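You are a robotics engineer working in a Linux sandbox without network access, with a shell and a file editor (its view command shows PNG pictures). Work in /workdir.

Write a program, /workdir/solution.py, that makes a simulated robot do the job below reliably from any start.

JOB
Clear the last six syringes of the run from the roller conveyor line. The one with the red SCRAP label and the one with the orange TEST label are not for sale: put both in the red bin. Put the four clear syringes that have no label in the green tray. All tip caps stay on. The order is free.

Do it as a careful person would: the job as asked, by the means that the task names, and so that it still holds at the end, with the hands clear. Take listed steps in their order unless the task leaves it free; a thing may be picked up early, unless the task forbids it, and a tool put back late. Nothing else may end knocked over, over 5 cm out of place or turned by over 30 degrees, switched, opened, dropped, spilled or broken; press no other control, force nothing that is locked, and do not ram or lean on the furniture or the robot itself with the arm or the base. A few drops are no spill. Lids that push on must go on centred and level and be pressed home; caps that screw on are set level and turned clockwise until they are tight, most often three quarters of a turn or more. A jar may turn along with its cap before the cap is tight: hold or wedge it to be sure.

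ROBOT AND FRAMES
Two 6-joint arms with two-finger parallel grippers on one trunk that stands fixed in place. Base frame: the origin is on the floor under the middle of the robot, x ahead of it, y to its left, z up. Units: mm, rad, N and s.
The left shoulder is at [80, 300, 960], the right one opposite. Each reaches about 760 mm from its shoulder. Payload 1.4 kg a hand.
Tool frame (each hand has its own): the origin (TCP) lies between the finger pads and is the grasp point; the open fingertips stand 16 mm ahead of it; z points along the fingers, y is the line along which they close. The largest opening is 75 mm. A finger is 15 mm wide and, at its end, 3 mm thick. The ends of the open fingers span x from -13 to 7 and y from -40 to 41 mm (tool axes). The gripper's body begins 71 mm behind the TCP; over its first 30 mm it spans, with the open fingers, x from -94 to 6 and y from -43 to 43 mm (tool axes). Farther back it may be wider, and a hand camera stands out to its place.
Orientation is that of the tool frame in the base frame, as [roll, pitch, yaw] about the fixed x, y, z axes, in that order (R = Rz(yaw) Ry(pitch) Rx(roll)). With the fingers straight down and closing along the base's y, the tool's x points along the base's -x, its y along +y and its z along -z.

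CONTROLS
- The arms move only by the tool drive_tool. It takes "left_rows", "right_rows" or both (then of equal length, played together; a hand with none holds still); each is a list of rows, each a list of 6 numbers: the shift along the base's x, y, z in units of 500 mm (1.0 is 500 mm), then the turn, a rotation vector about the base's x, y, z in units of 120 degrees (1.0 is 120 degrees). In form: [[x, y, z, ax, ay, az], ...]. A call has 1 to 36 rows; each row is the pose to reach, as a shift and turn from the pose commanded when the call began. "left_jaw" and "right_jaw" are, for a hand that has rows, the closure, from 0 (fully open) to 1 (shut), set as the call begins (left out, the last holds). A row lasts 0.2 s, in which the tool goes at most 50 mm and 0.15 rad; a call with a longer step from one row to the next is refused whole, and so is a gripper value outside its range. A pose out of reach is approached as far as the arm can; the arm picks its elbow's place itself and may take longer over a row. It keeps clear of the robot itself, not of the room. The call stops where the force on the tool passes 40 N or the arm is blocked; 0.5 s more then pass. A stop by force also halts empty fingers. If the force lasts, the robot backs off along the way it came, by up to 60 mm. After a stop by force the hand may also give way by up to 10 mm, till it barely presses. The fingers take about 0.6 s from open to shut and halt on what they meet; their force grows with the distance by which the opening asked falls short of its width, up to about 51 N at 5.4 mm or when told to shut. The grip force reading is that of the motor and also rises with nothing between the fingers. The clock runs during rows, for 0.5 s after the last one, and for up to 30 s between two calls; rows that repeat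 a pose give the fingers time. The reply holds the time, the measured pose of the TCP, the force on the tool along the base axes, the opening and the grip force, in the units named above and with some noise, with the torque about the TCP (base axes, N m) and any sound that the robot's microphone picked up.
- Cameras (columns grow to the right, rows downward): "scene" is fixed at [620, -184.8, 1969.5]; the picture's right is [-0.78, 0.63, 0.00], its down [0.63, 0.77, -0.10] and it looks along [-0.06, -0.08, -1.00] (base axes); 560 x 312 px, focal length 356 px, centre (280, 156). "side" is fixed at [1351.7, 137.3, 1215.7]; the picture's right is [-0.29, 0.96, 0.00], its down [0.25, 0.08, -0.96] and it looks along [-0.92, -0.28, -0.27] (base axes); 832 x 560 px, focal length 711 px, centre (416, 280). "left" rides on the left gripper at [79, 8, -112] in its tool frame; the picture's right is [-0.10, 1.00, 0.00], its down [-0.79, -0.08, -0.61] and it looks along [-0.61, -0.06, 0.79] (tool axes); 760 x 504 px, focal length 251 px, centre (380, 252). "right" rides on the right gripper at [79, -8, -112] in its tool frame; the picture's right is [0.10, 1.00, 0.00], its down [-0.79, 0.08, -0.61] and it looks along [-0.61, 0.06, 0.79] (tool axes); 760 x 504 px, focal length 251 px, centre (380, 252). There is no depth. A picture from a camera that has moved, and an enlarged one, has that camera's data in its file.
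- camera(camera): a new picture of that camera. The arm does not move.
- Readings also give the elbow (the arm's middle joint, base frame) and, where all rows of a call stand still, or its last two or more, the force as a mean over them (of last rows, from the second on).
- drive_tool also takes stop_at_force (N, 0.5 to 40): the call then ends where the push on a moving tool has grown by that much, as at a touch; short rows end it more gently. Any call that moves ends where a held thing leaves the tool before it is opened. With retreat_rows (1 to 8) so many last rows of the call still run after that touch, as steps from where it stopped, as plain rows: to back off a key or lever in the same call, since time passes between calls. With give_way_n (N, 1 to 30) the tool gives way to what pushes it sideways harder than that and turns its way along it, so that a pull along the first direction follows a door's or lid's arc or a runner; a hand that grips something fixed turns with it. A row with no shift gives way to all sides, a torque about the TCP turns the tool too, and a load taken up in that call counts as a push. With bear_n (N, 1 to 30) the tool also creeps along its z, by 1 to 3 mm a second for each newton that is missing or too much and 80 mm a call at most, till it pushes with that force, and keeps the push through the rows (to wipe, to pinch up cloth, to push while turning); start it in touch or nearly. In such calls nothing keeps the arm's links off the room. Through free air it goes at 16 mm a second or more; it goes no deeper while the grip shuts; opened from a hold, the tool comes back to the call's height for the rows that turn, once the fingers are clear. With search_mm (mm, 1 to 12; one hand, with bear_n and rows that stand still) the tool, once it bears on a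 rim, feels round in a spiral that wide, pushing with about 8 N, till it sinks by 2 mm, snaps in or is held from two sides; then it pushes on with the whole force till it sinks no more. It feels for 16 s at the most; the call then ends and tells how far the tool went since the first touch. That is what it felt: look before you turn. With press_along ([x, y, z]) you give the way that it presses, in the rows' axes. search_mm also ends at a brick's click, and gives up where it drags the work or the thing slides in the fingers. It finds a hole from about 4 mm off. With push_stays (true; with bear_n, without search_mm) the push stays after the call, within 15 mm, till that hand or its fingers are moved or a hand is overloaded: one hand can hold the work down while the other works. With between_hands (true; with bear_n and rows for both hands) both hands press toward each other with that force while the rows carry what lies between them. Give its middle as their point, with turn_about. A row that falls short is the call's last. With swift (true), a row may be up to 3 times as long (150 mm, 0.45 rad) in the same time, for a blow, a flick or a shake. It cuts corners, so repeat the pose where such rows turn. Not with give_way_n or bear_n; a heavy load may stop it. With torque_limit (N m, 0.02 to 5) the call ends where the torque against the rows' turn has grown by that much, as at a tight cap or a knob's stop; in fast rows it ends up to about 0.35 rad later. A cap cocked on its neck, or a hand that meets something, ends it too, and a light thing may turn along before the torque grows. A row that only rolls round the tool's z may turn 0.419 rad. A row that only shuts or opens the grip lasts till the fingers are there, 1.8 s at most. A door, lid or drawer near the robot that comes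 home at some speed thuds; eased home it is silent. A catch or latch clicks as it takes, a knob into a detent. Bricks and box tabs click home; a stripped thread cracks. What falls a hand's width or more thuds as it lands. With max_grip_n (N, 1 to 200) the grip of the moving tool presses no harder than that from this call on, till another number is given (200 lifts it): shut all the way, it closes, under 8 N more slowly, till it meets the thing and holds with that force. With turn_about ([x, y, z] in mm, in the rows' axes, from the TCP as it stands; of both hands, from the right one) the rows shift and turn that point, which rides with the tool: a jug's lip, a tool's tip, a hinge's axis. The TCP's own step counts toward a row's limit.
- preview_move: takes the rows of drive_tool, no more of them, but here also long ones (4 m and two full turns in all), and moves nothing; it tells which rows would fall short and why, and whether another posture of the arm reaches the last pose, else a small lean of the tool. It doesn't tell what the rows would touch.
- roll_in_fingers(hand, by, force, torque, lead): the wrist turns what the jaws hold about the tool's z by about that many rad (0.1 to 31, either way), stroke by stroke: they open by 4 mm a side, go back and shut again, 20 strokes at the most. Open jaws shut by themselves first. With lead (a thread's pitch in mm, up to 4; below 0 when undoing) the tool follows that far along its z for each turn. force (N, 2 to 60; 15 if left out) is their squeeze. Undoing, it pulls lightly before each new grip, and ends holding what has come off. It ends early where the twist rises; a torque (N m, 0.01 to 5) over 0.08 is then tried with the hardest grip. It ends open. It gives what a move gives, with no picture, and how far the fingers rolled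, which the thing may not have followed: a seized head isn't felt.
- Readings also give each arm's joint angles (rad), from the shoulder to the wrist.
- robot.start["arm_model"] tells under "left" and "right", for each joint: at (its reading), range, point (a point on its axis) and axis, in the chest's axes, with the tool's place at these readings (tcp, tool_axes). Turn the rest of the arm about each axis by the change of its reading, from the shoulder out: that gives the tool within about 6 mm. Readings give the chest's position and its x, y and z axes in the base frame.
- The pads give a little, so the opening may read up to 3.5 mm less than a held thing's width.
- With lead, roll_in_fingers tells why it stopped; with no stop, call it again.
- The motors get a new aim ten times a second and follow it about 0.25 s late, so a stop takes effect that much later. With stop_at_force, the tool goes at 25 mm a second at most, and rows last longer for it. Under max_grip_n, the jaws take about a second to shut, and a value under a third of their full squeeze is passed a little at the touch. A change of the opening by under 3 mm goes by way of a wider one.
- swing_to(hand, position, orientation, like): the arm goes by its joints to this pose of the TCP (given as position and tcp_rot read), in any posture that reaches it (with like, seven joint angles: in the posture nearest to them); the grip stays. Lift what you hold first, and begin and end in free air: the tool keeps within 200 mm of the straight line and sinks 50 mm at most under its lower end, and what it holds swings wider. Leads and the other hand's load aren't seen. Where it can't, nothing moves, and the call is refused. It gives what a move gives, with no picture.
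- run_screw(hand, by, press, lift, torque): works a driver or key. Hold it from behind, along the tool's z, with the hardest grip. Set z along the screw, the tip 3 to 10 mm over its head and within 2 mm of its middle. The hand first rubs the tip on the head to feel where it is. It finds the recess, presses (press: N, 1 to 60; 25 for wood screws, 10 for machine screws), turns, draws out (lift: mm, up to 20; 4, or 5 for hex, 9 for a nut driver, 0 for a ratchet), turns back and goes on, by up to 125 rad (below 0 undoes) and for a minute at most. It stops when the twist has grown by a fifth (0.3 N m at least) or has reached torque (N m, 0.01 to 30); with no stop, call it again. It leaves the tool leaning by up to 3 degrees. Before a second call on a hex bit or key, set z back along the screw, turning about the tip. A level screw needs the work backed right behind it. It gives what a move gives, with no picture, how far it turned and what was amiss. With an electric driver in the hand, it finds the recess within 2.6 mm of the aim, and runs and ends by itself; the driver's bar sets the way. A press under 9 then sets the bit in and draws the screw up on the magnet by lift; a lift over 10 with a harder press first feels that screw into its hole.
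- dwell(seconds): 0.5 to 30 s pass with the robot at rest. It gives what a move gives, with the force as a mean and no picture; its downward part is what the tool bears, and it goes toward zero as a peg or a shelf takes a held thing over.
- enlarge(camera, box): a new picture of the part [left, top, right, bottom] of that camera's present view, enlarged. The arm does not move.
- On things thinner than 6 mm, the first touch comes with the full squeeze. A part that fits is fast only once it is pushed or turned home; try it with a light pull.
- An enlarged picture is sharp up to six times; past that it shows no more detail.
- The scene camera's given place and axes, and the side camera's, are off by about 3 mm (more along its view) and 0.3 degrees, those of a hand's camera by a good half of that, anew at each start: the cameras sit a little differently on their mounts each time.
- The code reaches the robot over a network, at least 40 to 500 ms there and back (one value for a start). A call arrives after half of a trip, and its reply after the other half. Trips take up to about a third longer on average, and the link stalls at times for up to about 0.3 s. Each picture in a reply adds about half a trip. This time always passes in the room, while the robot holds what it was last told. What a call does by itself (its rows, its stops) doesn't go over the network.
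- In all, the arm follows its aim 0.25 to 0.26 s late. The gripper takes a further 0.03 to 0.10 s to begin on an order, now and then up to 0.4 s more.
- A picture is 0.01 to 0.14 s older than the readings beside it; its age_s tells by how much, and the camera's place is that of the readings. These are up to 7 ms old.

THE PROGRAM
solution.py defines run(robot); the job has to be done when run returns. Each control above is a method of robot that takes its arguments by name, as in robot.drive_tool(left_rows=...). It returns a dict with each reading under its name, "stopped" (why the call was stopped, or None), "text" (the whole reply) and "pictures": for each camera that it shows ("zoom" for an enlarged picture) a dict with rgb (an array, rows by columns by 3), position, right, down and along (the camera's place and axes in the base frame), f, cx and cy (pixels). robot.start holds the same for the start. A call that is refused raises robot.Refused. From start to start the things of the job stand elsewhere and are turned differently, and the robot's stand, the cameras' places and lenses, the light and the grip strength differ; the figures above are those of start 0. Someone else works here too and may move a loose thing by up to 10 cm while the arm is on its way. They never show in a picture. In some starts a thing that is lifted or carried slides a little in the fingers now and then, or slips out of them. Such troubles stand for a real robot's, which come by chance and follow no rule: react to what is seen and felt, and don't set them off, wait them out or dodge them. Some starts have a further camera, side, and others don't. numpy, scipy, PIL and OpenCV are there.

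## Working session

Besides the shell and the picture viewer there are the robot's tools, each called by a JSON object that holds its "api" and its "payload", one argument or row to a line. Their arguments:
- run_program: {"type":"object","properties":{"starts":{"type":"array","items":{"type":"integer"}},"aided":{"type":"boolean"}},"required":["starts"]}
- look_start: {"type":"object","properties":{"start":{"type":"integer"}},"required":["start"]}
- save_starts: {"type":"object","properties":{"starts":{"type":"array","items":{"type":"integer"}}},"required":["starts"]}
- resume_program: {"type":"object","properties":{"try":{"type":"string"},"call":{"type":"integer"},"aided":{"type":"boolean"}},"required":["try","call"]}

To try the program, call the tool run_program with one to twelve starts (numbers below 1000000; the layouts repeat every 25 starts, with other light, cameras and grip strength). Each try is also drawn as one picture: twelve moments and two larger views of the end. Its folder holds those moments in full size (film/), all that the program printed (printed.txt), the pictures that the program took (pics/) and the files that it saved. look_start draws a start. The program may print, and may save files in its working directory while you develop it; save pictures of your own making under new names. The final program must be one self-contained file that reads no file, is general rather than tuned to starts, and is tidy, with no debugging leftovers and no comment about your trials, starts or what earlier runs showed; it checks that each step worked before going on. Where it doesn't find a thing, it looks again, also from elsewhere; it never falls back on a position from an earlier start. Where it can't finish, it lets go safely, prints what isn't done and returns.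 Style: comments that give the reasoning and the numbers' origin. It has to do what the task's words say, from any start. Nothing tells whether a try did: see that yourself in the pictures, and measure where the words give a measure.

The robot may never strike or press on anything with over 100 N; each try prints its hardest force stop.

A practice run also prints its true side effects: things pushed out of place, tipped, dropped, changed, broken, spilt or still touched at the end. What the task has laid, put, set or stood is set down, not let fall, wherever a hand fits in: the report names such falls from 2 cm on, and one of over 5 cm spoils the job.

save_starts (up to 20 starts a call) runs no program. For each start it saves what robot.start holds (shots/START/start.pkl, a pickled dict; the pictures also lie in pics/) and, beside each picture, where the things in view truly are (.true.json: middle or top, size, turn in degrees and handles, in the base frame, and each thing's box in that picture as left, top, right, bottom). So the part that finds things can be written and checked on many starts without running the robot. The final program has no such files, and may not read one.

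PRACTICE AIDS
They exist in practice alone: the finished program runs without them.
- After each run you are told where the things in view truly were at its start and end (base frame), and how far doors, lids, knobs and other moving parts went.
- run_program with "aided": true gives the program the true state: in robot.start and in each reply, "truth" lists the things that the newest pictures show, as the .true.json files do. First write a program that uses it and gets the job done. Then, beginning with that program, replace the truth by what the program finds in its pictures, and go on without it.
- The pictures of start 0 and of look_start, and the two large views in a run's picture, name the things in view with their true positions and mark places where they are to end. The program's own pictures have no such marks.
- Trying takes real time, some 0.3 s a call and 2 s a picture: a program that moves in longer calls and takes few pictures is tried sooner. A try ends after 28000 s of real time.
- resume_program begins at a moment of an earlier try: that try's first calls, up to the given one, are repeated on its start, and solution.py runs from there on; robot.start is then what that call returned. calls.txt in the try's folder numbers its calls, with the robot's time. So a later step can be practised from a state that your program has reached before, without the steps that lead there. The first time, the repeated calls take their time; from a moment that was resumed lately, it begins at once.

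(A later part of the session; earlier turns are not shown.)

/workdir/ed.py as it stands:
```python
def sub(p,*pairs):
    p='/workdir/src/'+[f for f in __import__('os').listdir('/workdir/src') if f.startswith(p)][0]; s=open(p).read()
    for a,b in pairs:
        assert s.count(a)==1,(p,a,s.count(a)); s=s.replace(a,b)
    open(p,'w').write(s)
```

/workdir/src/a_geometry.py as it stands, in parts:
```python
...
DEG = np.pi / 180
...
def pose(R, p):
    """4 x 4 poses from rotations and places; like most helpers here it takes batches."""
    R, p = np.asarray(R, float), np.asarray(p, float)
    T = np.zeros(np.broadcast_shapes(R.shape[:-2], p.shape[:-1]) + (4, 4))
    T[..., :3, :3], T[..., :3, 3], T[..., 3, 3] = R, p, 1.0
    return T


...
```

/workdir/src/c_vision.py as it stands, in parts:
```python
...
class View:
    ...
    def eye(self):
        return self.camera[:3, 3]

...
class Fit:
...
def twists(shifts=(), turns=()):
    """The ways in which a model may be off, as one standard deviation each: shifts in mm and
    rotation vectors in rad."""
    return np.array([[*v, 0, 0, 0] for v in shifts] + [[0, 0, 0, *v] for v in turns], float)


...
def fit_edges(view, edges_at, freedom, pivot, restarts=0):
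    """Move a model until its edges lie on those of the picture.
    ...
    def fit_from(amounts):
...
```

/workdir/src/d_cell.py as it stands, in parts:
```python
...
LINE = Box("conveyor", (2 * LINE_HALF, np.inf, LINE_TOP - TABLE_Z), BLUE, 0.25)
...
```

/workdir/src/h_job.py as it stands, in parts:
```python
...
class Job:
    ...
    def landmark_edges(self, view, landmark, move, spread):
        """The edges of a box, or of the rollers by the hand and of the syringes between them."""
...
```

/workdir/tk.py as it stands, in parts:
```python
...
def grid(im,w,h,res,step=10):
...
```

```bash
cd /workdir; cat sv.py truth.py t2.py t_plan.py rj.py; ls shots | head -40; ls shots/0 shots/0/pics
```

```text
from dl import *
class Replay:
    def __init__(s,G): s.G=list(G)
    def enlarge(s,camera,box):
        for e in s.G:
            if e['kw']['box']==box: return {'pictures':{'zoom':pic(e)}}
        raise KeyError
def scenes(L):
    "(time, whole picture, tiles)"
    for i,e in enumerate(L):
        if e['name']=='camera' and e['kw']['camera']=='scene':
            G=[]
            for f in L[i+1:]:
                if f['name']!='enlarge': break
                G.append(f)
            yield e,G
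def sharp(e,G,zoom=3):
    picture=pic(e); size = np.array(picture["rgb"].shape[1::-1]); tile=size//zoom
    whole = dict(picture, rgb=cv2.resize(picture["rgb"], None, fx=zoom, fy=zoom), **{key: zoom * picture[key] for key in ("f", "cx", "cy")})
    for g in G:
        part=pic(g); corner=np.array(g['kw']['box'][:2])
        scale = whole["f"] / part["f"]
        left, top = np.array([whole["cx"] - scale * part["cx"], whole["cy"] - scale * part["cy"]]) - zoom * corner
        warp = np.array([[scale, 0, left + (scale - 1) / 2], [0, scale, top + (scale - 1) / 2]])
        rgb = cv2.warpAffine(part["rgb"], warp, tuple(map(int, zoom * tile)), borderMode=cv2.BORDER_REPLICATE)
        (x0, y0), (x1, y1) = np.int32([zoom * corner, zoom * (corner + tile)])
        gain = whole["rgb"][y0:y1, x0:x1].mean((0, 1)) / rgb.mean((0, 1))
        whole["rgb"][y0:y1, x0:x1] = np.clip(rgb * gain, 0, 255)
    return View(whole)
FOOT=np.array([60,-300,919.])
def cell_of(v):
    c=Cell(); c.boxes={b:find_box(v,b) for b in (TRAY,BIN)}; c.line=find_line(v,(c.boxes[TRAY][:3,3]+FOOT)/2); return c
def topmap(v,img,T,w=260,h=220,z=875,res=0.6):
    x,y=np.meshgrid(np.arange(-w/2,w/2,res),np.arange(h/2,-h/2,-res)); P=carry(T,np.stack([x,y,x*0+z-T[2,3]],-1))
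    return sample(img,v.pixels(P))
if __name__=='__main__':
    ims=[]
    for a in sys.argv[1:]:
        r,s,ks=a.split(':'); st,L=getlog(int(r),int(s)); S=list(scenes(L))
        for k in ks.split(','):
            v=sharp(*S[int(k)]); c=cell_of(v); T=c.boxes[TRAY]; print(S[int(k)][0]['n'],len(S[int(k)][1]))
            g=lambda im:cv2.cvtColor(np.uint8(np.clip(im,0,1)*255),cv2.COLOR_GRAY2RGB)
            ims+=[topmap(v,v.rgb,T),g(topmap(v,standing_out(v,c,None),T)),g(topmap(v,v.features,T)[...,GREEN]*2+.4)]
    sheet(ims,3,'a')
import json,pickle,numpy as np
def things(s):
    out=[]
    for c in ['scene','side','right','left']:
        try: d=json.load(open(f'/workdir/shots/{s}/pics/000_{c}.true.json'))
        except FileNotFoundError: continue
        for t in d['things']:
            if not any(o['name']==t['name'] and o['centre']==t['centre'] for o in out): out.append(t)
    return out
def start(s): return pickle.load(open(f'/workdir/shots/{s}/start.pkl','rb'))
import sv
from sv import *
import dv
ROWS=[]
def nt(*a):
    if a[0]=='spot': ROWS.append(a[1:])
dv.note=nt
for a in sys.argv[1:]:
    r,s=map(int,a.split(':')[:2]); st,L=getlog(r,s); S=list(scenes(L)); before=None; line=None
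    for k,(e,G) in enumerate(S[:9]):
        t=time.time(); v=sharp(e,G); c=Cell(line); c.boxes={b:find_box(v,b) for b in (TRAY,BIN)}
        if any(T is None for T in c.boxes.values()): print(a,k,'box missing'); continue
        if line is None: line=c.line=find_line(v,(c.boxes[TRAY][:3,3]+FOOT)/2)
        ROWS.clear(); c.syringes=list(find_syringes(v,c,before,FOOT))
        out=[]
        for p,h,txt in ROWS:
            kind='T' if c.box_round(p) is TRAY else 'B' if c.box_round(p) else 'V' if abs(p[2]-VALLEY_Z)<.6 else 'o'
            out.append('%s%s'%(kind,txt.replace('0.','').replace('1.00','99').replace(' L00','').replace(' ','/'))+('' if kind!='V' or abs(np.cos((h-135)*DEG))<.2 or np.cos((h-110)*DEG)>0 else '!'))
        print(a,k,len(c.syringes),' '.join(out))
        before=before or (v,[box_solid(T_, box) for box, T_ in c.boxes.items()]+[solid for s_ in c.syringes for solid in syringe_solids(s_.pose)])
    print('%.1fs'%(time.time()-t))
from dv import *
import dv
class R: pass
N=[]
dv.note=lambda *a:N.append(a)
for s in map(int,sys.argv[1:] or range(25)):
    r=R(); r.start=TR.start(s); arm=Arm(r); W=true_world(TR.things(s)); c=Cell(); c.line=W['line']; c.boxes={TRAY:W['tray'],BIN:W['bin']}
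    c.syringes=[Syringe(S,n!='syringe') for S,n in W['syr']]; out=[]; t=time.time()
    for y in sorted(c.syringes,key=lambda y:-y.pose[0,3]):
        H=choose_grasp(arm,c,y,IN_VALLEY)
        if H is None: H=choose_grasp(arm,c,y,BY_CAP); out.append("CAP r%d"%N[-1][6]); y.pose=free_valleys(c,arm.reach.foot)[0][free_valleys(c,arm.reach.foot)[1].argmin()]; H=choose_grasp(arm,c,y,IN_VALLEY)
        T=y.pose@H; n=N[-1]; c.syringes.remove(y)
        H0=pinches(np.array([np.pi*(H[0,0]<0)]),np.array([n[1]]),np.array([n[2]*DEG]),1.5)[0]
        cost,TT,sp=releases(arm,c,y.box,H0[None])[0]; b=arm.angles(TT)
        drop=(TT@np.linalg.inv(H0))[2,3]-sp[2,3]
        out.append('%s%.0f,%.0s r%.0f a%.0f s%.0f>r%.0f d%.0f s%.0f'%('B' if y.labelled else 'T',n[2],n[4],n[6],n[1],min(99,arm.reach.slack(T)),b[2]/DEG,drop,min(99,arm.reach.slack(TT)))+('!' if not np.isfinite(cost) else ''))
        y.pose=sp; c.syringes.append(y)
    print('%2d'%s,'|'.join(out),'%.0fs'%(time.time()-t))
"rebuild the Job as it was at a logged hand picture"
from sv import *
import dv
exec(open('/workdir/src/h_job.py').read(),dv.__dict__); Job=dv.Job
def jobs(r,s):
    st,L=getlog(r,s); job=Job(type('R',(),{'start':st}))
    for e in L:
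        if 'state' not in e: continue
        S=e['state']; arm=job.arm; v=View(pic(e)); arm.shift,arm.twist,arm.width=S['shift'],S['twist'],S['width']
        arm.reading=v.camera@np.linalg.inv(arm.camera); arm.place(v)
        c=job.cell=Cell(S['line']); c.boxes={b:S['boxes'][b.name] for b in (TRAY,BIN) if b.name in S['boxes']}; c.syringes=[Syringe(p.copy(),l) for p,l in S['syr']]
        job.held=S['held'] and Syringe(*S['held']); job.hold=S['hold']
        yield job,v,e
0
1
10
11
12
13
14
15
16
17
18
19
2
20
21
22
23
24
3
4
5
6
7
8
9
shots/0:
pics
start.pkl

shots/0/pics:
000_left.json
000_left.png
000_left.true.json
000_right.json
000_right.png
000_right.true.json
000_scene.json
000_scene.png
000_scene.true.json
000_side.json
000_side.png
000_side.true.json
```

```bash
cd /workdir; cat t_conv.py t_box.py t_load2.py t_load3.py fits.py | cut -c1-260; cat runs/016_start1/printed.txt | head -30; for s in 2 9 25; do echo == $s; grep -e CALL -e TROUBLE -e '---' -e 'survey [0-6]' runs/016_start$s/notes.txt | cut -c1-100 | head -70; done
```

```text
from rj import *
R=[(17,56),(17,58),(17,60),(17,66),(15,100),(15,54),(16,25),(17,61)]
rnd=np.random.default_rng(1); F=[]; _f=dv.fit_edges
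def spy(*a,**k): F.append(_f(*a,**k)); return F[-1]
dv.fit_edges=spy; rows=[]; t=time.time()
for r,s in R:
    for job,v,e in jobs(r,s):
        if job.held and job.cell.complete:
            b=job.cell.box_round(job.arm.pose[:3,3])
            if not b: continue
            arm=job.arm; T00=arm.pose; ok=job.locate_hand(v,b,2.5,1); f=F[-1]
            if not ok or f.support<.8 or f.weakest<.3:
                ok2=job.locate_hand(v,b,7,3); print(s,e['state']['fit'],b.name,'fine %.2f %.2f rough %.2f %.2f'%(f.support,f.weakest,F[-1].support,F[-1].weakest),(arm.pose[:3,3]-T00[:3,3]).round(1))
            T0=arm.pose
            for i in range(2):
                arm.is_at(pose(turn(rnd.normal(size=3)*2.5*DEG)@T0[:3,:3],T0[:3,3]+5*rnd.normal(size=3))); arm.place(v)
                ok=job.locate_hand(v,b,7,3); T=np.linalg.inv(F[-1].move)@arm.pose if not ok else arm.pose
                rows.append((b is BIN,ok,np.linalg.norm(T[:3,3]-T0[:3,3]),np.linalg.norm(turn_of(T[:3,:3]@T0[:3,:3].T))/DEG,F[-1].support,F[-1].weakest))
rows=np.array(rows)
for isb in (0,1):
    x=rows[rows[:,0]==isb]; print('bin' if isb else 'tray',len(x),'accepted',x[:,1].mean().round(3),'err pct 50/90/98',np.percentile(x[x[:,1]>0,2],[50,90,98]).round(1),np.percentile(x[x[:,1]>0,3],[50,90,98]).round(1))
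print(time.time()-t)
from rj import *
R=[(15,100),(15,113),(15,51),(15,52),(15,53),(15,54),(16,2),(16,9),(16,25),(16,1)]
for r,s in R:
    st,L=getlog(r,s); S=list(scenes(L)); out=[]; F=[]; _f=dv.fit_edges
    def spy(*a): F.append(_f(*a)); return F[-1]
    dv.fit_edges=spy
    for k in (0,-1):
        v=sharp(*S[k])
        for b in (TRAY,BIN): T=find_box(v,b); out.append('%.2f'%F[-1].support)
    sup={TRAY:[],BIN:[]}
    for job,v,e in jobs(r,s):
        if job.held and job.cell.complete:
            b=job.cell.box_round(job.arm.pose[:3,3])
            if b: job.locate_hand(v,b,7,3); sup[b].append((F[-1].support,F[-1].weakest))
    dv.fit_edges=_f
    print(r,s,out,*['%s min %s med %s'%(b.name,np.min(x,0).round(2),np.median(x,0).round(2)) for b,x in sup.items() if x])
"multi-start load fits on logged looks"
from dl import *
import glob,time
def looks(r,s):
    st,L=getlog(r,s); arm=Arm(type('R',(),{'start':st}))
    for k,e in enumerate(e for e in L if 'state' in e and e['state']['held'] is not None):
        if not 14<e['state']['width']<19.5: continue
        v=View(pic(e)); v.camera=arm.mount@arm.camera
        yield k,e,v,np.linalg.inv(e['state']['hold'])
def fit1(v,T,width,share=1):
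    vis=uncovered(v,hand_solids(np.eye(4),width)); Y=np.array([0,1.,0])
    fr=share*twists([2*T[:3,0],0.7*T[:3,2],0.2*Y],[1.5*DEG*Y,1*DEG*T[:3,2]])
    F=fit_edges(v,lambda m:vis(outlines(v,[(syringe_solids(m@T),ANY,3.5)],3)),fr,TIP)
    return F,F.move@T
def starts(T):
    Y=np.array([0,1.,0])
    for sl,sw,yw in itertools.product((0,-9,9),(0,-6,6,-12,12),(0,-4,4)):
        R=turn(sw*DEG*Y+yw*DEG*T[:3,2]); yield (sl,sw,yw),pose(R,TIP-R@TIP)@T@level(sl,0,0,0)
def desc(T,U):
    d=np.linalg.inv(T)@U; p=place_in(T,TIP); q=place_in(U,TIP)
    return 'slide %5.1f drop %4.1f sw %5.1f yaw %4.1f'%(p[0]-q[0],q[2]-p[2],turn_of(d[:3,:3])[1]/DEG,turn_of(d[:3,:3])[2]/DEG)
if __name__=='__main__':
    ims=[];tags=[]
    for a in sys.argv[1:]:
        r,s,*ks=a.split(':')
        for k,e,v,T in looks(int(r),int(s)):
            if ks and str(k) not in ks[0].split(','): continue
            t=time.time(); F,U=fit1(v,T,e['state']['width'])
            if F.support>0.8 and not ks: print(a,k,'%.2f/%d'%(F.support,F.matches),end='; '); continue
            res=sorted(((*fit1(v,S,e['state']['width']),n) for n,S in starts(T)),key=lambda c:-c[0].support)
            print('\n',a,k,'close %.2f/%d'%(F.support,F.matches),desc(T,U),'%.1fs'%(time.time()-t))
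            for G,W,n in res[:4]: print('      %.2f/%d'%(G.support,G.matches),desc(T,W),n)
            im=cv2.resize(v.rgb,None,fx=3,fy=3,interpolation=cv2.INTER_CUBIC)
            for X,c in ((T,(255,255,0)),(res[0][1],(0,255,0))):
                for p in v.pixels(outlines(v,[(syringe_solids(X),0,1)],3).points): cv2.circle(im,tuple(np.int32(np.round((p+.5)*3-.5))),1,c,-1)
            ims.append(im[3*90:3*300,3*310:3*450]); tags.append('%s %d'%(s,k))
    if ims: sheet(ims[:15],5,'a',tags,scale=0.65)
from t_load2 import *
import dv, t_load2
DATA=[]
for r,ss in ((15,(100,113,51,52,53,54)),(17,(55,56,57,58,59,60,61,62,64,65,66,67))):
    for s in ss:
        for k,e,v,T in looks(r,s):
            if (s,k) in ((54,4),(54,5),(54,6),(54,7),(56,5),(56,14),(56,15),(56,16),(57,5),(56,8),(56,9)): continue
            DATA.append(((s,k),v,T,e['state']['width']))
src=open('src/c_vision.py').read(); i=src.index('def responses'); j=src.index('@dataclass\nclass Fit')
for name,reps in (('base',[]),
    ('green2.5',[('np.linalg.norm(change, axis=-1)','np.linalg.norm(change * [1, 1, 2.5, 1], axis=-1)')]),
    ('green4',[('np.linalg.norm(change, axis=-1)','np.linalg.norm(change * [1, 1, 4, 1], axis=-1)')]),
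    ('green4 lum.7',[('np.linalg.norm(change, axis=-1)','np.linalg.norm(change * [.7, .7, 4, 1], axis=-1)')]),
    ('green3 red1.5',[('np.linalg.norm(change, axis=-1)','np.linalg.norm(change * [1, 1, 3, 1.5], axis=-1)')]),
    ):
    code=src[i:j]
    for a,b in reps: assert a in code; code=code.replace(a,b)
    exec(code,dv.__dict__)
    S=[(fit1(v,T,w)[0].support,key) for key,v,T,w in DATA]; S.sort()
    rnd=np.random.default_rng(0); W=[]
    for key,v,T,w in DATA[::3]:
        st=list(starts(T)); W.append(fit1(v,st[rnd.integers(15,45)][1],w)[0].support)
    print(name,len(S),np.percentile([s for s,_ in S],[5,25,50]).round(2),[('%.2f'%s,k) for s,k in S[:7]],'wrong start',np.percentile(W,[10,50,90]).round(2))
import sys,glob,cv2
from tk import *
ims=[]
for a in sys.argv[1:]:
    r,s,ks=a.split(':'); d='/workdir/runs/%03d_start%s'%(int(r),s)
    ims+=[cv2.imread(d+'/fit%03d.jpg'%int(k))[...,::-1] for k in ks.split(',')]
sheet(ims,2,'a',scale=0.85)
Backing off, since the conveyor, the tray or the bin was not found.
Backing off, since the conveyor, the tray or the bin was not found.
Backing off, since the conveyor, the tray or the bin was not found.
Backing off, since the conveyor, the tray or the bin was not found.
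Backing off, since the conveyor, the tray or the bin was not found.
Backing off, since the conveyor, the tray or the bin was not found.
Backing off, since the conveyor, the tray or the bin was not found.
Backing off, since the conveyor, the tray or the bin was not found.
Backing off, since the conveyor, the tray or the bin was not found.
Backing off, since the conveyor, the tray or the bin was not found.
Backing off, since the conveyor, the tray or the bin was not found.
NOT DONE: 0 of 4 syringes seen in the green tray.
NOT DONE: 0 of 2 syringes seen in the red bin.
== 2
  3.9 survey 6 [(589.0, -331.0, 0), (574.0, -169.0, 169)]
  3.9 --- [ 411. -556.  890.] True 18.0
 62.4 survey 6 [(589.0, -331.0, 0), (574.0, -169.0, 169)]
 62.4 --- [ 348. -561.  890.] False 18.0
 91.5 CALL drop [ 578. -518.  932.]
 95.8 TROUBLE dev drop
104.1 survey 6 [(589.0, -331.0, 0), (574.0, -169.0, 169)]
104.1 --- [ 581. -552.  901.] False 18.0
125.8 TROUBLE the syringe is not between the fingers
136.7 survey 6 [(589.0, -331.0, 0), (574.0, -169.0, 169)]
136.7 --- [ 581. -552.  901.] False 18.0
151.0 TROUBLE a syringe is not where it was
161.6 survey 6 [(589.0, -331.0, 0), (574.0, -169.0, 169)]
161.6 --- [ 475. -561.  890.] False 18.0
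209.0 survey 6 [(589.0, -334.0, 0), (574.0, -169.0, 169)]
209.0 --- [ 284. -560.  890.] False 18.0
258.5 survey 6 [(589.0, -334.0, 0), (574.0, -169.0, 169)]
258.5 --- [ 221. -560.  890.] False 18.0
307.3 survey 6 [(589.0, -334.0, 0), (574.0, -169.0, 169)]
307.3 --- [ 587. -572.  901.] False 18.0
320.2 TROUBLE a syringe is not where it was
330.4 survey 6 [(589.0, -334.0, 0), (574.0, -169.0, 169)]
330.4 --- [ 157. -556.  890.] True 18.0
363.9 CALL drop [ 572. -312.  977.]
368.4 TROUBLE dev drop
375.7 survey 5 [(589.0, -334.0, 0), (574.0, -169.0, 169)]
384.0 survey 5 [(589.0, -334.0, 0), (574.0, -169.0, 169)]
392.8 survey 6 [(589.0, -334.0, 0), (574.0, -169.0, 169)]
392.8 --- [ 612. -350.  874.] False 18.0
398.8 TROUBLE a syringe is not where it was
408.2 survey 5 [(589.0, -334.0, 0), (574.0, -169.0, 169)]
416.9 survey 5 [(589.0, -334.0, 0), (574.0, -169.0, 169)]
426.3 survey 6 [(589.0, -334.0, 0), (574.0, -169.0, 169)]
426.3 --- [ 612. -350.  874.] False 18.0
435.9 TROUBLE a syringe is not where it was
448.5 survey 5 [(589.0, -334.0, 0), (574.0, -169.0, 169)]
457.3 survey 5 [(589.0, -334.0, 0), (574.0, -169.0, 169)]
466.4 survey 6 [(589.0, -334.0, 0), (574.0, -169.0, 169)]
466.4 --- [ 612. -350.  874.] False 18.0
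476.2 TROUBLE a syringe is not where it was
488.4 survey 5 [(589.0, -334.0, 0), (574.0, -169.0, 169)]
497.2 survey 5 [(589.0, -334.0, 0), (574.0, -169.0, 169)]
506.3 survey 6 [(589.0, -334.0, 0), (574.0, -169.0, 169)]
506.3 --- [ 612. -350.  874.] False 18.0
512.8 TROUBLE a syringe is not where it was
522.5 survey 5 [(589.0, -334.0, 0), (574.0, -169.0, 169)]
531.5 survey 5 [(589.0, -334.0, 0), (574.0, -169.0, 169)]
540.4 survey 6 [(589.0, -334.0, 0), (574.0, -169.0, 169)]
540.4 --- [ 587. -572.  901.] False 18.0
548.5 TROUBLE a syringe is not where it was
558.9 survey 5 [(589.0, -334.0, 0), (574.0, -169.0, 169)]
567.8 survey 5 [(589.0, -334.0, 0), (574.0, -169.0, 169)]
576.9 survey 6 [(589.0, -334.0, 0), (574.0, -169.0, 169)]
576.9 --- [ 581. -552.  901.] False 18.0
586.7 TROUBLE a syringe is not where it was
597.1 survey 5 [(589.0, -334.0, 0), (574.0, -169.0, 169)]
606.4 survey 5 [(589.0, -334.0, 0), (574.0, -169.0, 169)]
615.3 survey 6 [(589.0, -334.0, 0), (574.0, -169.0, 169)]
615.3 --- [613. -86. 871.] False 18.0
622.4 TROUBLE a syringe is not where it was
631.1 survey 5 [(589.0, -334.0, 0), (574.0, -169.0, 169)]
640.2 survey 5 [(589.0, -334.0, 0), (574.0, -169.0, 169)]
649.3 survey 6 [(589.0, -334.0, 0), (574.0, -169.0, 169)]
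649.3 --- [ 581. -552.  901.] False 18.0
657.2 TROUBLE a syringe is not where it was
668.3 survey 5 [(589.0, -334.0, 0), (574.0, -169.0, 169)]
677.0 survey 5 [(589.0, -334.0, 0), (574.0, -169.0, 169)]
685.9 survey 6 [(589.0, -334.0, 0), (574.0, -169.0, 169)]
== 9
  3.7 survey 6 [(615.0, -378.0, 161), (594.0, -143.0, 95)]
  3.7 --- [ 518. -611.  890.] False 18.0
 28.0 CALL drop [ 547. -589.  940.]
 31.9 TROUBLE dev drop
 39.9 survey 6 [(615.0, -378.0, 161), (594.0, -143.0, 95)]
 39.9 --- [ 567. -637.  901.] False 18.0
 80.6 survey 6 [(618.0, -373.0, 162), (594.0, -143.0, 95)]
 80.6 --- [ 454. -607.  890.] True 18.0
133.9 survey 6 [(618.0, -373.0, 162), (594.0, -143.0, 95)]
133.9 --- [ 391. -611.  890.] False 18.0
156.4 CALL drop [ 551. -592.  933.]
160.3 TROUBLE dev drop
168.5 survey 6 [(618.0, -373.0, 162), (594.0, -143.0, 95)]
168.5 --- [ 550. -603.  890.] False 18.0
208.3 survey 6 [(618.0, -373.0, 162), (594.0, -143.0, 95)]
208.3 --- [ 328. -610.  890.] False 18.0
228.7 CALL drop [ 419. -605.  946.]
233.0 TROUBLE dev drop
244.5 survey 6 [(618.0, -373.0, 162), (594.0, -143.0, 95)]
244.5 --- [ 455. -608.  890.] False 18.0
283.6 survey 6 [(618.0, -373.0, 162), (594.0, -143.0, 95)]
283.6 --- [ 264. -611.  890.] False 18.0
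304.6 CALL drop [ 420. -622.  946.]
308.9 TROUBLE dev drop
321.1 survey 6 [(618.0, -373.0, 162), (594.0, -143.0, 95)]
321.1 --- [ 460. -637.  901.] False 18.0
360.5 survey 6 [(618.0, -373.0, 162), (594.0, -143.0, 95)]
360.5 --- [ 200. -608.  890.] True 18.0
389.0 CALL drop [ 581. -278.  984.]
392.9 TROUBLE dev drop
401.1 survey 6 [(618.0, -373.0, 162), (594.0, -143.0, 95)]
401.1 --- [ 593. -250.  871.] True 18.0
415.9 TROUBLE a syringe is not where it was
426.2 survey 6 [(618.0, -373.0, 162), (594.0, -143.0, 94)]
426.2 --- [ 591. -249.  871.] True 18.0
443.2 TROUBLE a syringe is not where it was
453.2 survey 6 [(618.0, -373.0, 162), (594.0, -143.0, 94)]
453.2 --- [ 591. -255.  871.] True 18.0
468.1 TROUBLE a syringe is not where it was
478.3 survey 6 [(618.0, -373.0, 162), (594.0, -143.0, 94)]
478.3 --- [ 587. -257.  871.] True 18.0
497.3 TROUBLE the syringe sits askew in the fingers
513.6 survey 5 [(614.0, -372.0, 163), (593.0, -141.0, 94)]
533.5 survey 6 [(614.0, -372.0, 163), (593.0, -141.0, 94)]
533.5 --- [ 454. -603.  890.] True 7.5
544.0 TROUBLE a syringe is not where it was
554.1 survey 6 [(614.0, -372.0, 163), (593.0, -141.0, 94)]
554.1 --- [ 454. -603.  890.] True 7.5
564.6 TROUBLE a syringe is not where it was
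575.1 survey 6 [(614.0, -372.0, 163), (593.0, -141.0, 94)]
575.1 --- [ 454. -603.  890.] True 18.0
587.6 TROUBLE a syringe is not where it was
596.4 survey 6 [(614.0, -372.0, 163), (593.0, -141.0, 94)]
596.4 --- [ 454. -603.  890.] True 18.0
609.0 TROUBLE a syringe is not where it was
617.5 survey 6 [(614.0, -372.0, 163), (593.0, -141.0, 94)]
617.5 --- [ 454. -603.  890.] True 7.5
628.0 TROUBLE a syringe is not where it was
639.0 survey 6 [(614.0, -372.0, 163), (593.0, -141.0, 94)]
639.0 --- [ 454. -603.  890.] True 7.5
649.4 TROUBLE a syringe is not where it was
659.8 survey 6 [(614.0, -372.0, 163), (593.0, -141.0, 94)]
== 25
  3.0 survey 6 [(682.0, -84.0, 25), (571.0, 48.0, 45)]
  3.0 --- [ 671. -396.  890.] False 18.0
 38.4 survey 6 [(682.0, -83.0, 25), (571.0, 48.0, 45)]
 38.4 --- [ 626. -440.  890.] False 18.0
 56.4 CALL drop [ 630. -365.  941.]
 59.9 TROUBLE dev drop
 66.8 survey 6 [(682.0, -83.0, 25), (571.0, 48.0, 45)]
 66.8 --- [ 642. -357.  901.] False 18.0
 87.1 CALL drop [ 643. -275.  963.]
 90.6 TROUBLE dev drop
 97.3 survey 6 [(682.0, -83.0, 25), (571.0, 48.0, 45)]
 97.3 --- [ 687. -282.  901.] False 18.0
112.6 TROUBLE the syringe is not between the fingers
123.8 survey 6 [(682.0, -83.0, 25), (571.0, 48.0, 45)]
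123.8 --- [ 688. -281.  901.] False 18.0
147.2 CALL drop [ 675. -167.  987.]
150.9 TROUBLE dev drop
158.6 survey 6 [(682.0, -84.0, 25), (571.0, 48.0, 45)]
158.6 --- [ 700. -156.  871.] False 18.0
166.3 TROUBLE a syringe is not where it was
177.0 survey 6 [(682.0, -84.0, 25), (571.0, 48.0, 45)]
177.0 --- [ 700. -156.  871.] False 18.0
184.7 TROUBLE a syringe is not where it was
195.9 survey 6 [(682.0, -84.0, 25), (571.0, 48.0, 45)]
195.9 --- [ 581. -485.  890.] False 18.0
231.6 survey 6 [(682.0, -83.0, 25), (571.0, 48.0, 45)]
231.6 --- [ 533. -527.  890.] True 18.0
255.4 CALL drop [582. -41. 986.]
258.9 TROUBLE dev drop
265.7 survey 6 [(682.0, -84.0, 25), (571.0, 48.0, 45)]
265.7 --- [583. -37. 871.] True 18.0
276.8 CALL 217 stopped in row 7 (right hand): the force on the tool passed its limit at 40 N (the re
276.8 TROUBLE a move was stopped (stopped in row 7 (right hand): the force on the tool passed its li
287.5 survey 6 [(682.0, -84.0, 25), (565.0, 81.0, 39)]
287.5 --- [517. -35. 871.] False 18.0
295.3 TROUBLE a syringe is not where it was
302.6 survey 6 [(682.0, -84.0, 25), (565.0, 81.0, 39)]
302.6 --- [516. -35. 871.] False 18.0
310.3 TROUBLE a syringe is not where it was
317.9 survey 6 [(682.0, -83.0, 25), (565.0, 81.0, 39)]
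317.9 --- [ 762. -307.  890.] False 7.5
355.8 survey 6 [(682.0, -83.0, 25), (565.0, 81.0, 39)]
355.8 --- [ 429. -647.  890.] False 18.0
377.4 CALL drop [ 634. -324.  944.]
380.9 TROUBLE dev drop
388.3 survey 6 [(682.0, -83.0, 25), (565.0, 81.0, 39)]
388.3 --- [ 652. -327.  901.] False 18.0
437.4 survey 6 [(682.0, -83.0, 25), (565.0, 81.0, 39)]
437.4 --- [ 713. -348.  890.] True 7.5
474.4 survey 6 [(682.0, -83.0, 25), (565.0, 81.0, 39)]
474.4 --- [ 427. -646.  890.] True 18.0
520.0 survey 5 [(682.0, -83.0, 25), (565.0, 81.0, 39)]
524.8 survey 5 [(682.0, -83.0, 25), (565.0, 81.0, 39)]
529.9 survey 6 [(682.0, -83.0, 25), (565.0, 81.0, 39)]
529.9 --- [ 656. -135.  874.] False 18.0
535.2 TROUBLE a syringe is not where it was
542.4 survey 5 [(682.0, -83.0, 25), (565.0, 81.0, 39)]
547.4 survey 5 [(682.0, -83.0, 25), (565.0, 81.0, 39)]
552.5 survey 6 [(682.0, -83.0, 25), (565.0, 81.0, 39)]
552.5 --- [ 701. -164.  871.] False 18.0
557.8 TROUBLE a syringe is not where it was
569.0 survey 5 [(682.0, -83.0, 25), (565.0, 81.0, 39)]
573.5 survey 5 [(682.0, -83.0, 25), (565.0, 81.0, 39)]
578.7 survey 6 [(682.0, -83.0, 25), (565.0, 81.0, 39)]
578.7 --- [ 699. -164.  871.] False 18.0
587.2 TROUBLE a syringe is not where it was
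597.3 survey 5 [(682.0, -83.0, 25), (565.0, 81.0, 39)]
602.2 survey 5 [(682.0, -83.0, 25), (565.0, 81.0, 39)]
607.2 survey 6 [(682.0, -83.0, 25), (565.0, 81.0, 39)]
```

```bash
cd /workdir; cat > /tmp/e.py <<'E'
from ed import sub
sub('c',("""    for _ in range(restarts):
        if best.support > 0.8 and best.weakest > 0.3:
            break
        best = max(best, fit_from(random.normal(size=len(ones))), key=lambda fit: fit.support + fit.weakest / 4)
""","""    for spread in np.linspace(1, 3, restarts):
        if best.support > 0.85 and best.weakest > 0.3:
            break
        best = max(best, fit_from(random.normal(0, spread, len(ones))), key=lambda fit: fit.support + fit.weakest / 4)
"""))
sub('h',("""        fit = fit_edges(view, lambda move: visible(self.landmark_edges(view, landmark, move, spread)),
                        twists(mm * np.eye(3), degrees * DEG * np.eye(3)), self.arm.pose[:3, 3], restarts=16)
""","""        # The rollers all look alike, so a wider search could only mistake one for its neighbour.
        fit = fit_edges(view, lambda move: visible(self.landmark_edges(view, landmark, move, spread)),
                        twists(mm * np.eye(3), degrees * DEG * np.eye(3)), self.arm.pose[:3, 3],
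                        restarts=0 if landmark is LINE else 16)
"""),
("""            # Seen almost end on, many poses look alike; a big change needs better evidence.
            return fit.support - 0.1 * any((slide, swivel, yaw)) - 0.003 * np.hypot(slide, swivel), fit.move @ T
""","""            return fit.support, fit.move @ T, np.hypot(slide, swivel)
"""),
("""        support, T = fit_from(0, 0, 0)
        first = support
        if support < 0.75:
            starts = grid(np.arange(-18, 19, 9), np.arange(-18, 19, 6), [-4, 0, 4])
            support, T = max(map(fit_from, *starts), key=lambda pair: pair[0])
""","""        support, T, _ = fit_from(0, 0, 0)
        first = support
        if support < 0.75:
            # Seen almost end on, many poses look alike; a big change needs better evidence.
            starts = grid(np.arange(-18, 19, 9), np.arange(-18, 19, 6), [-4, 0, 4])
            found = max(map(fit_from, *starts), key=lambda found: found[0] - 0.003 * found[2])
            if found[0] > 0.84:
                support, T, _ = found
"""))
E
python /tmp/e.py; cat dv.py dl.py tk.py | cut -c1-220; timeout 550 python t_conv.py
```

```text
import glob,pickle,time,sys
exec(''.join(open(f).read() for f in sorted(glob.glob('/workdir/src/[a-g]_*.py'))))
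from tk import sheet,save,lastrun,load
import truth as TR
def draw(view,edges,k=2,crop=None):
    im=cv2.resize(view.rgb,None,fx=k,fy=k,interpolation=cv2.INTER_CUBIC)
    if edges is not None:
        R=responses(view,edges,2)[:,1:4].max(1)
        for p,n,r,rd in zip((view.pixels(edges.points)+.5)*k-.5,edges.normals,R,edges.ridge):
            cv2.circle(im,tuple(np.int32(np.round(p))),1,((0,255,0) if not rd else (0,255,255)) if r>.25 else (255,0,255),-1)
    return im if crop is None else im[crop[1]*k:crop[3]*k,crop[0]*k:crop[2]*k]
def true_world(T):
    W={'syr':[]}
    ch=[t for t in T if t['name']=='roller chain'][0]; ax=-np.array(ch['axis']); ax=unit(ax); h=np.arctan2(ax[1],ax[0])+np.pi/2
    for t in T:
        if t['name'].endswith('syringe'):
            hh=np.radians(t['yaw'])+np.pi/2; hh=hh if np.cos(hh-h)>0 else hh+np.pi
            W['syr'].append((level(*t['centre'],hh)@level(9.5,0,0,0),t['name']))
        if t['name']=='syringe tray': W['tray']=level(*t['centre'][:2],TABLE_Z,np.radians(t['yaw']+90))
        if t['name']=='reject bin': W['bin']=level(*t['centre'][:2],TABLE_Z,np.radians(t['yaw']+90))
    L=level(*ch['centre'][:2],ROLLER_Z,h)
    ys=np.array([place_in(L,S[:3,3])[1] for S,_ in W['syr']]); ph=np.angle(np.exp(2j*np.pi*ys/PITCH).sum())/2/np.pi*PITCH
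    W['line']=L@level(0,ph+PITCH/2,0,0)
    for i,(S,n) in enumerate(W['syr']):
        l=place_in(W['line'],S[:3,3]); W['syr'][i]=(W['line']@level(l[0],(np.round(l[1]/PITCH-.5)+.5)*PITCH,VALLEY_Z-ROLLER_Z,0),n)
    return W
def note(*a): pass
from dv import *
def getlog(r,s):
    D=pickle.load(open('/workdir/runs/%03d_start%d/log.pkl'%(r,s),'rb'))
    return D['start'],D['log']
def pic(e):
    p=dict(list(e['pics'].values())[0]); p['rgb']=cv2.imdecode(p['rgb'],1); return p
def rd(e): return pose(Rotation.from_euler('xyz',e['right_tcp_rot']).as_matrix(),e['right_position'])
import numpy as np, cv2, json, pickle
from PIL import Image
def proj(p,X):
    d=np.asarray(X,float)-p['position']; z=d@p['along']
    return np.stack([p['cx']+p['f']*(d@p['right'])/z, p['cy']+p['f']*(d@p['down'])/z],-1)
def ray(p,u,v):
    return np.asarray(p['along'])+np.multiply.outer((np.asarray(u)-p['cx'])/p['f'],p['right'])+np.multiply.outer((np.asarray(v)-p['cy'])/p['f'],p['down'])
def hit(p,u,v,z):
    d=ray(p,u,v); return p['position']+d*((z-p['position'][2])/d[...,2])[...,None]
def ortho(p,c,z,w,h,res,yaw=0):
    a=np.array([np.cos(yaw),np.sin(yaw),0]); b=np.array([np.sin(yaw),-np.cos(yaw),0])
    U,V=np.meshgrid(np.arange(-w/2,w/2,res),np.arange(-h/2,h/2,res))
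    X=np.array([c[0],c[1],z])+U[...,None]*a+V[...,None]*b
    q=(proj(p,X)-0.5).astype(np.float32)
    return cv2.remap(p['rgb'],q[...,0],q[...,1],cv2.INTER_CUBIC)
def load(path):
    p=json.load(open(path+'.json'))
    p={k:(np.array(v) if isinstance(v,list) else v) for k,v in p.items()}
    p['rgb']=np.array(Image.open(path+'.png').convert('RGB')); return p
def grid(im,w,h,res,step=10):
    im=im.copy()
    for x in np.arange(-(w//2//step)*step,w/2,step):
        u=int(round((x+w/2)/res)); cv2.line(im,(u,0),(u,8 if x%50 else 20),(255,255,0),1)
        if x%20==0: cv2.putText(im,str(int(x)),(u-8,32),0,0.35,(255,255,0))
    for y in np.arange(-(h//2//step)*step,h/2,step):
        v=int(round((y+h/2)/res)); cv2.line(im,(0,v),(8 if y%50 else 20,v),(255,255,0),1)
        cv2.putText(im,str(int(y)),(22,v+4),0,0.35,(255,255,0))
    return im
def save(im,name): Image.fromarray(im).save('/workdir/view/'+name+'.png')
import glob
def lastrun(n=1): return sorted(glob.glob('/workdir/runs/*'))[-n]
def sheet(ims,cols,name,tags=None,scale=1):
    ims=[cv2.resize(i,None,fx=scale,fy=scale,interpolation=cv2.INTER_AREA) if scale!=1 else i for i in ims]
    h=max(i.shape[0] for i in ims); w=max(i.shape[1] for i in ims)
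    M=np.zeros((h*((len(ims)+cols-1)//cols),w*cols,3),np.uint8)
    for k,i in enumerate(ims):
        y,x=h*(k//cols),w*(k%cols); M[y:y+i.shape[0],x:x+i.shape[1]]=i
        if tags: cv2.putText(M,str(tags[k]),(x+5,y+15),0,0.5,(255,255,0),1)
    save(M,name)
def scat(x,y,c,xl,yl,w=250,h=200,title=''):
    im=np.full((h,w,3),255,np.uint8); X=lambda v:int((v-xl[0])/(xl[1]-xl[0])*(w-1)); Y=lambda v:int((yl[1]-v)/(yl[1]-yl[0])*(h-1))
    for k in np.linspace(*yl,9): cv2.line(im,(0,Y(k)),(w,Y(k)),(225,225,225))
    cv2.line(im,(X(0),0),(X(0),h),(120,120,120)); cv2.line(im,(0,Y(0)),(w,Y(0)),(120,120,120)); cv2.rectangle(im,(0,0),(w-1,h-1),(0,0,0))
    c=np.asarray(c,float); c=(c-c.min())/(np.ptp(c)+1e-9)
    for a,b,k in zip(x,y,c): cv2.circle(im,(X(a),Y(np.clip(b,*yl))),2,(int(255*k),0,int(255*(1-k))),-1)
    return cv2.putText(im,title,(3,12),0,.4,(0,0,0))
60 20 green tray fine 0.65 0.09 rough 0.71 0.19 [-5.1 -2.  -9.4]
60 25 green tray fine 0.57 0.07 rough 0.61 0.07 [0. 0. 0.]
60 30 green tray fine 0.00 0.00 rough 0.86 0.53 [-13.8  -2.8 -17.4]
25 507 green tray fine 0.83 0.28 rough 0.83 0.28 [-0.1 -0.8 -2. ]
tray 184 accepted 0.962 err pct 50/90/98 [0.7 3.2 6.7] [0.3 0.8 2. ]
bin 70 accepted 0.986 err pct 50/90/98 [0.3 2.4 4.4] [0.2 0.9 1.7]
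27.15318536758423
```

```bash
cd /workdir; grep -n -B12 -A6 TROUBLE runs/017_start60/notes.txt | cut -c1-140 | head -120
```

```text
62- 77.0 pressed [-0.6  0.1 -0.3]
63- 79.6 shut 17.0 [-0.5 -1.  -0.7]
64- 81.4  fit 17 fit_from 0.92 0.94 [-0.1  1.  -0.6] [0.8 0.  0.1]
65- 81.4 load 0.92 0.92 [ 1.1  0.  -0.7] [ 0.  -0.8  0.1]
66- 81.4 release 17 [ 0.   0.  13.2] [-84. -39. -19.] 59.0
67- 86.6  fit 18 sight* 0.99 0.95 [ 1.6 11.4  1.3] [-0.5  0.2  0.1]
68- 86.6  fit 19 fit_from 0.89 0.86 [ 0.  -0.2 -0.1] [0.3 0.  0. ]
69- 86.6 load 0.89 0.89 [-0.2  0.  -0.1] [ 0.  -0.2 -0.1]
70- 86.6 release 17 [ 0.   0.  13.1] [-84. -39. -19.] 54.0
71- 89.8  fit 20 sight* 0.08 0.00 [-0.2  0.5  8.6] [-2.1 -0.7  0.5]
72- 89.8  fit 21 sight* 0.08 0.00 [0.3 1.  0.5] [-0.  -0.   0.2]
73- 89.8  fit 22 sight* 0.07 0.00 [0.3 1.  0.5] [ 0.1 -0.   0.2]
74: 89.8 TROUBLE the green tray does not look as expected
75- 92.4 release 3 [0. 0. 2.] [-59. -39.  -7.] 99.0
76- 97.6  fit - find_box 1.00 0.99
77- 97.6  fit - find_box 0.99 0.97
78- 97.6 spot [ 449. -504.  900.] 0 0.62 0.40 0.14 L0.00
79- 97.6 spot [ 261. -557.  890.] 90 0.58 0.54 0.51 L0.00
80- 97.6 spot [ 324. -557.  890.] 90 0.55 0.48 0.44 L0.00
--
86- 97.6 spot [ 197. -553.  890.] 90 0.33 0.43 0.39 L0.21
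87- 97.6 spot [ 453. -587.  903.] 0 0.30 0.31 0.13 L0.00
88- 97.6 spot [ 384. -641.  901.] -90 0.30 0.35 0.03 L0.00
89- 97.6 survey 5 [(615.0, -347.0, 92), (619.0, -174.0, -1)]
90- 97.6 release 17 [ 0.   0.  13.1] [-84. -39. -19.] 54.0
91-109.9  fit 23 sight* 0.99 0.96 [-0.1  1.6 -1.1] [-0.2  0.2 -0.1]
92-109.9  fit 24 fit_from 0.85 0.79 [ 0.  -0.1 -0.1] [-0. -0. -0.]
93-109.9 load 0.85 0.85 [-0.1  0.  -0.1] [-0.  0. -0.]
94-109.9 release 17 [ 0.   0.  13.1] [-84. -39. -19.] 53.0
95-113.3  fit 25 sight* 0.08 0.00 [-0.1  0.1  9.4] [-2.  -0.7  0.4]
96-113.3  fit 26 sight* 0.08 0.00 [0.1 0.1 0.4] [-0.   0.   0.1]
97-113.3  fit 27 sight* 0.08 0.00 [0.  0.  0.1] [0.  0.  0.1]
98:113.3 TROUBLE the green tray does not look as expected
99-115.8 release 3 [0. 0. 2.] [-59. -39.  -7.] 99.0
100-120.8  fit - find_box 1.00 0.99
101-120.8  fit - find_box 0.99 0.97
102-120.8 spot [ 443. -502.  900.] 0 0.62 0.36 0.10 L0.00
103-120.8 spot [ 261. -557.  890.] 90 0.59 0.54 0.51 L0.00
104-120.8 spot [ 324. -557.  890.] 90 0.56 0.50 0.46 L0.00
--
110-120.8 spot [ 384. -639.  901.] -90 0.33 0.38 0.05 L0.00
111-120.8 spot [ 462. -553.  900.] 180 0.31 0.26 0.17 L0.00
112-120.8 spot [ 219. -476.  901.] 105 0.27 0.25 0.04 L0.00
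113-120.8 survey 5 [(615.0, -347.0, 92), (619.0, -174.0, -1)]
114-120.8 release 17 [ 0.   0.  13.1] [-84. -39. -19.] 53.0
115-132.4  fit 28 sight* 0.99 0.94 [0.2 0.3 0.9] [-0.  -0.1 -0.1]
116-132.4  fit 29 fit_from 0.92 0.91 [ 0.  -0.3 -0.1] [0.1 0.  0. ]
117-132.4 load 0.92 0.92 [-0.3  0.  -0.1] [ 0.  -0.1  0. ]
118-132.4 release 16 [ 0.  0. 13.] [-84. -40. -19.] 53.0
119-136.0  fit 30 sight* 0.06 0.00 [2.2 1.3 8.1] [-1.8 -2.2  0.2]
120-136.0  fit 31 sight* 0.06 0.00 [0.4 0.9 0.5] [-0.  -0.1  0.2]
121-136.0  fit 32 sight* 0.06 0.00 [0.5 1.3 0.3] [-0.  -0.1  0.3]
122:136.0 TROUBLE the green tray does not look as expected
123-138.8 release 3 [0. 0. 2.] [-59. -39.  -7.] 98.0
124-143.9  fit - find_box 1.00 0.99
125-143.9  fit - find_box 0.99 0.97
126-143.9 spot [ 441. -503.  900.] 0 0.62 0.37 0.09 L0.00
127-143.9 spot [ 261. -557.  890.] 90 0.58 0.54 0.51 L0.00
128-143.9 spot [ 324. -557.  890.] 90 0.55 0.50 0.46 L0.00
--
163-187.0 pressed [ 1.2 -0.9  1.7]
164-189.6 shut 16.9 [ 0.3 -0.7  0.9]
165-191.4  fit 39 fit_from 0.98 0.95 [ 0.  -1.2  0.1] [0.1 0.  0. ]
166-191.4 load 0.98 0.98 [-1.2  0.   0.1] [ 0.  -0.1  0. ]
167-191.4 release 16 [ 0.   0.  12.4] [-83. -31. -19.] 58.0
168-197.3  fit 40 sight* 0.99 0.96 [ 0.5 -0.7  1.8] [-0.4 -0.1  0.1]
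169-197.3  fit 41 fit_from 0.96 0.95 [ 0.1 -0.4  0. ] [ 0.1  0.  -0.1]
170-197.3 load 0.96 0.96 [-0.4 -0.1  0. ] [ 0.  -0.1 -0.2]
171-197.3 release 16 [ 0.   0.  12.4] [-83. -31. -19.] 58.0
172-200.8  fit 42 sight* 0.55 0.00 [-0.2 -0.8 -0.4] [ 0.1 -0.3  0.1]
173-200.8  fit 43 sight* 0.55 0.00 [-0.  -0.1 -0. ] [ 0. -0.  0.]
174-200.8  fit 44 sight* 0.55 0.00 [ 0.  -0.2 -0. ] [ 0. -0.  0.]
175:200.8 TROUBLE the green tray does not look as expected
176-203.5 release 3 [0. 0. 2.] [-58. -31. -13.] 101.0
177-208.4  fit - find_box 1.00 0.99
178-208.4  fit - find_box 0.99 0.97
179-208.4 spot [ 387. -614.  902.] 0 0.60 0.34 0.22 L0.00
180-208.4 spot [ 623. -143.  875.] 180 0.54 0.87 0.53 L0.84
181-208.4 spot [ 309. -505.  900.] 0 0.53 0.37 0.14 L0.00
--
186-208.4 spot [ 193. -622.  901.] 65 0.33 0.32 0.04 L0.00
187-208.4 spot [ 264. -648.  901.] -85 0.28 0.29 0.01 L0.00
188-208.4 spot [ 156. -494.  901.] 155 0.27 0.33 0.17 L0.00
189-208.4 survey 5 [(615.0, -347.0, 92), (619.0, -174.0, -1)]
190-208.4 release 16 [ 0.   0.  12.4] [-83. -31. -19.] 58.0
191-220.3  fit 45 sight* 1.00 1.00 [0.1 0.2 0.3] [-0. -0.  0.]
192-220.3  fit 46 fit_from 0.95 0.90 [ 0.1 -0.3 -0.1] [-0.1 -0.   0.1]
193-220.3 load 0.95 0.95 [-0.3 -0.  -0.2] [-0.   0.   0.1]
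194-220.3 release 16 [ 0.   0.  12.3] [-83. -31. -19.] 58.0
195-223.9  fit 47 sight* 0.57 0.00 [-0.1 -0.5 -0.5] [ 0.2 -0.1 -0. ]
196-223.9  fit 48 sight* 0.58 0.00 [-0.  -0.3 -0. ] [ 0. -0. -0.]
197-223.9  fit 49 sight* 0.57 0.00 [ 0.  -0.3 -0. ] [ 0. -0.  0.]
198:223.9 TROUBLE the green tray does not look as expected
199-226.6 release 3 [0. 0. 2.] [-58. -31. -13.] 101.0
200-231.6  fit - find_box 1.00 0.99
201-231.6  fit - find_box 0.99 0.97
202-231.6 spot [ 387. -613.  902.] 0 0.59 0.35 0.19 L0.00
203-231.6 spot [ 307. -505.  901.] 0 0.54 0.37 0.12 L0.00
204-231.6 spot [ 623. -143.  875.] 180 0.54 0.88 0.53 L0.84
--
207-231.6 spot [ 261. -557.  890.] 90 0.47 0.37 0.32 L0.00
208-231.6 spot [ 412. -584.  903.] 0 0.43 0.24 0.15 L0.00
209-231.6 spot [ 392. -610.  903.] 0 0.42 0.28 0.16 L0.00
210-231.6 survey 5 [(615.0, -347.0, 92), (619.0, -174.0, -1)]
211-231.6 release 16 [ 0.   0.  12.3] [-83. -31. -19.] 58.0
212-243.6  fit 50 sight* 1.00 1.00 [ 0.1  0.  -0.1] [-0.1  0.  -0. ]
213-243.6  fit 51 fit_from 0.96 0.90 [ 0.1 -0.1 -0.2] [-0.1 -0.   0. ]
214-243.6 load 0.96 0.96 [-0.1 -0.  -0.2] [-0.   0.1  0.1]
215-243.6 release 15 [ 0.  0. 12.] [-83. -31. -19.] 58.0
216-247.1  fit 52 sight* 0.60 0.00 [-0.4 -0.6 -0.6] [ 0.2 -0.2  0. ]
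217-247.1  fit 53 sight* 0.60 0.00 [-0.  -0.1 -0. ] [ 0. -0. -0.]
218-247.1  fit 54 sight* 0.60 0.00 [-0.  -0.1 -0. ] [ 0. -0.  0.]
219:247.1 TROUBLE the green tray does not look as expected
220-249.8 release 3 [0. 0. 2.] [-58. -31. -13.] 101.0
221-254.5  fit - find_box 1.00 0.99
222-254.5  fit - find_box 0.99 0.97
223-254.5 spot [ 409. -603.  901.] 0 0.58 0.34 0.31 L0.00
224-254.5 spot [ 308. -505.  900.] 0 0.54 0.36 0.14 L0.00
225-254.5 spot [ 623. -143.  875.] 180 0.54 0.87 0.53 L0.84
--
```

```bash
cd /workdir; python fits.py 17:60:18,20,42,52
```

```text
(no output)
```

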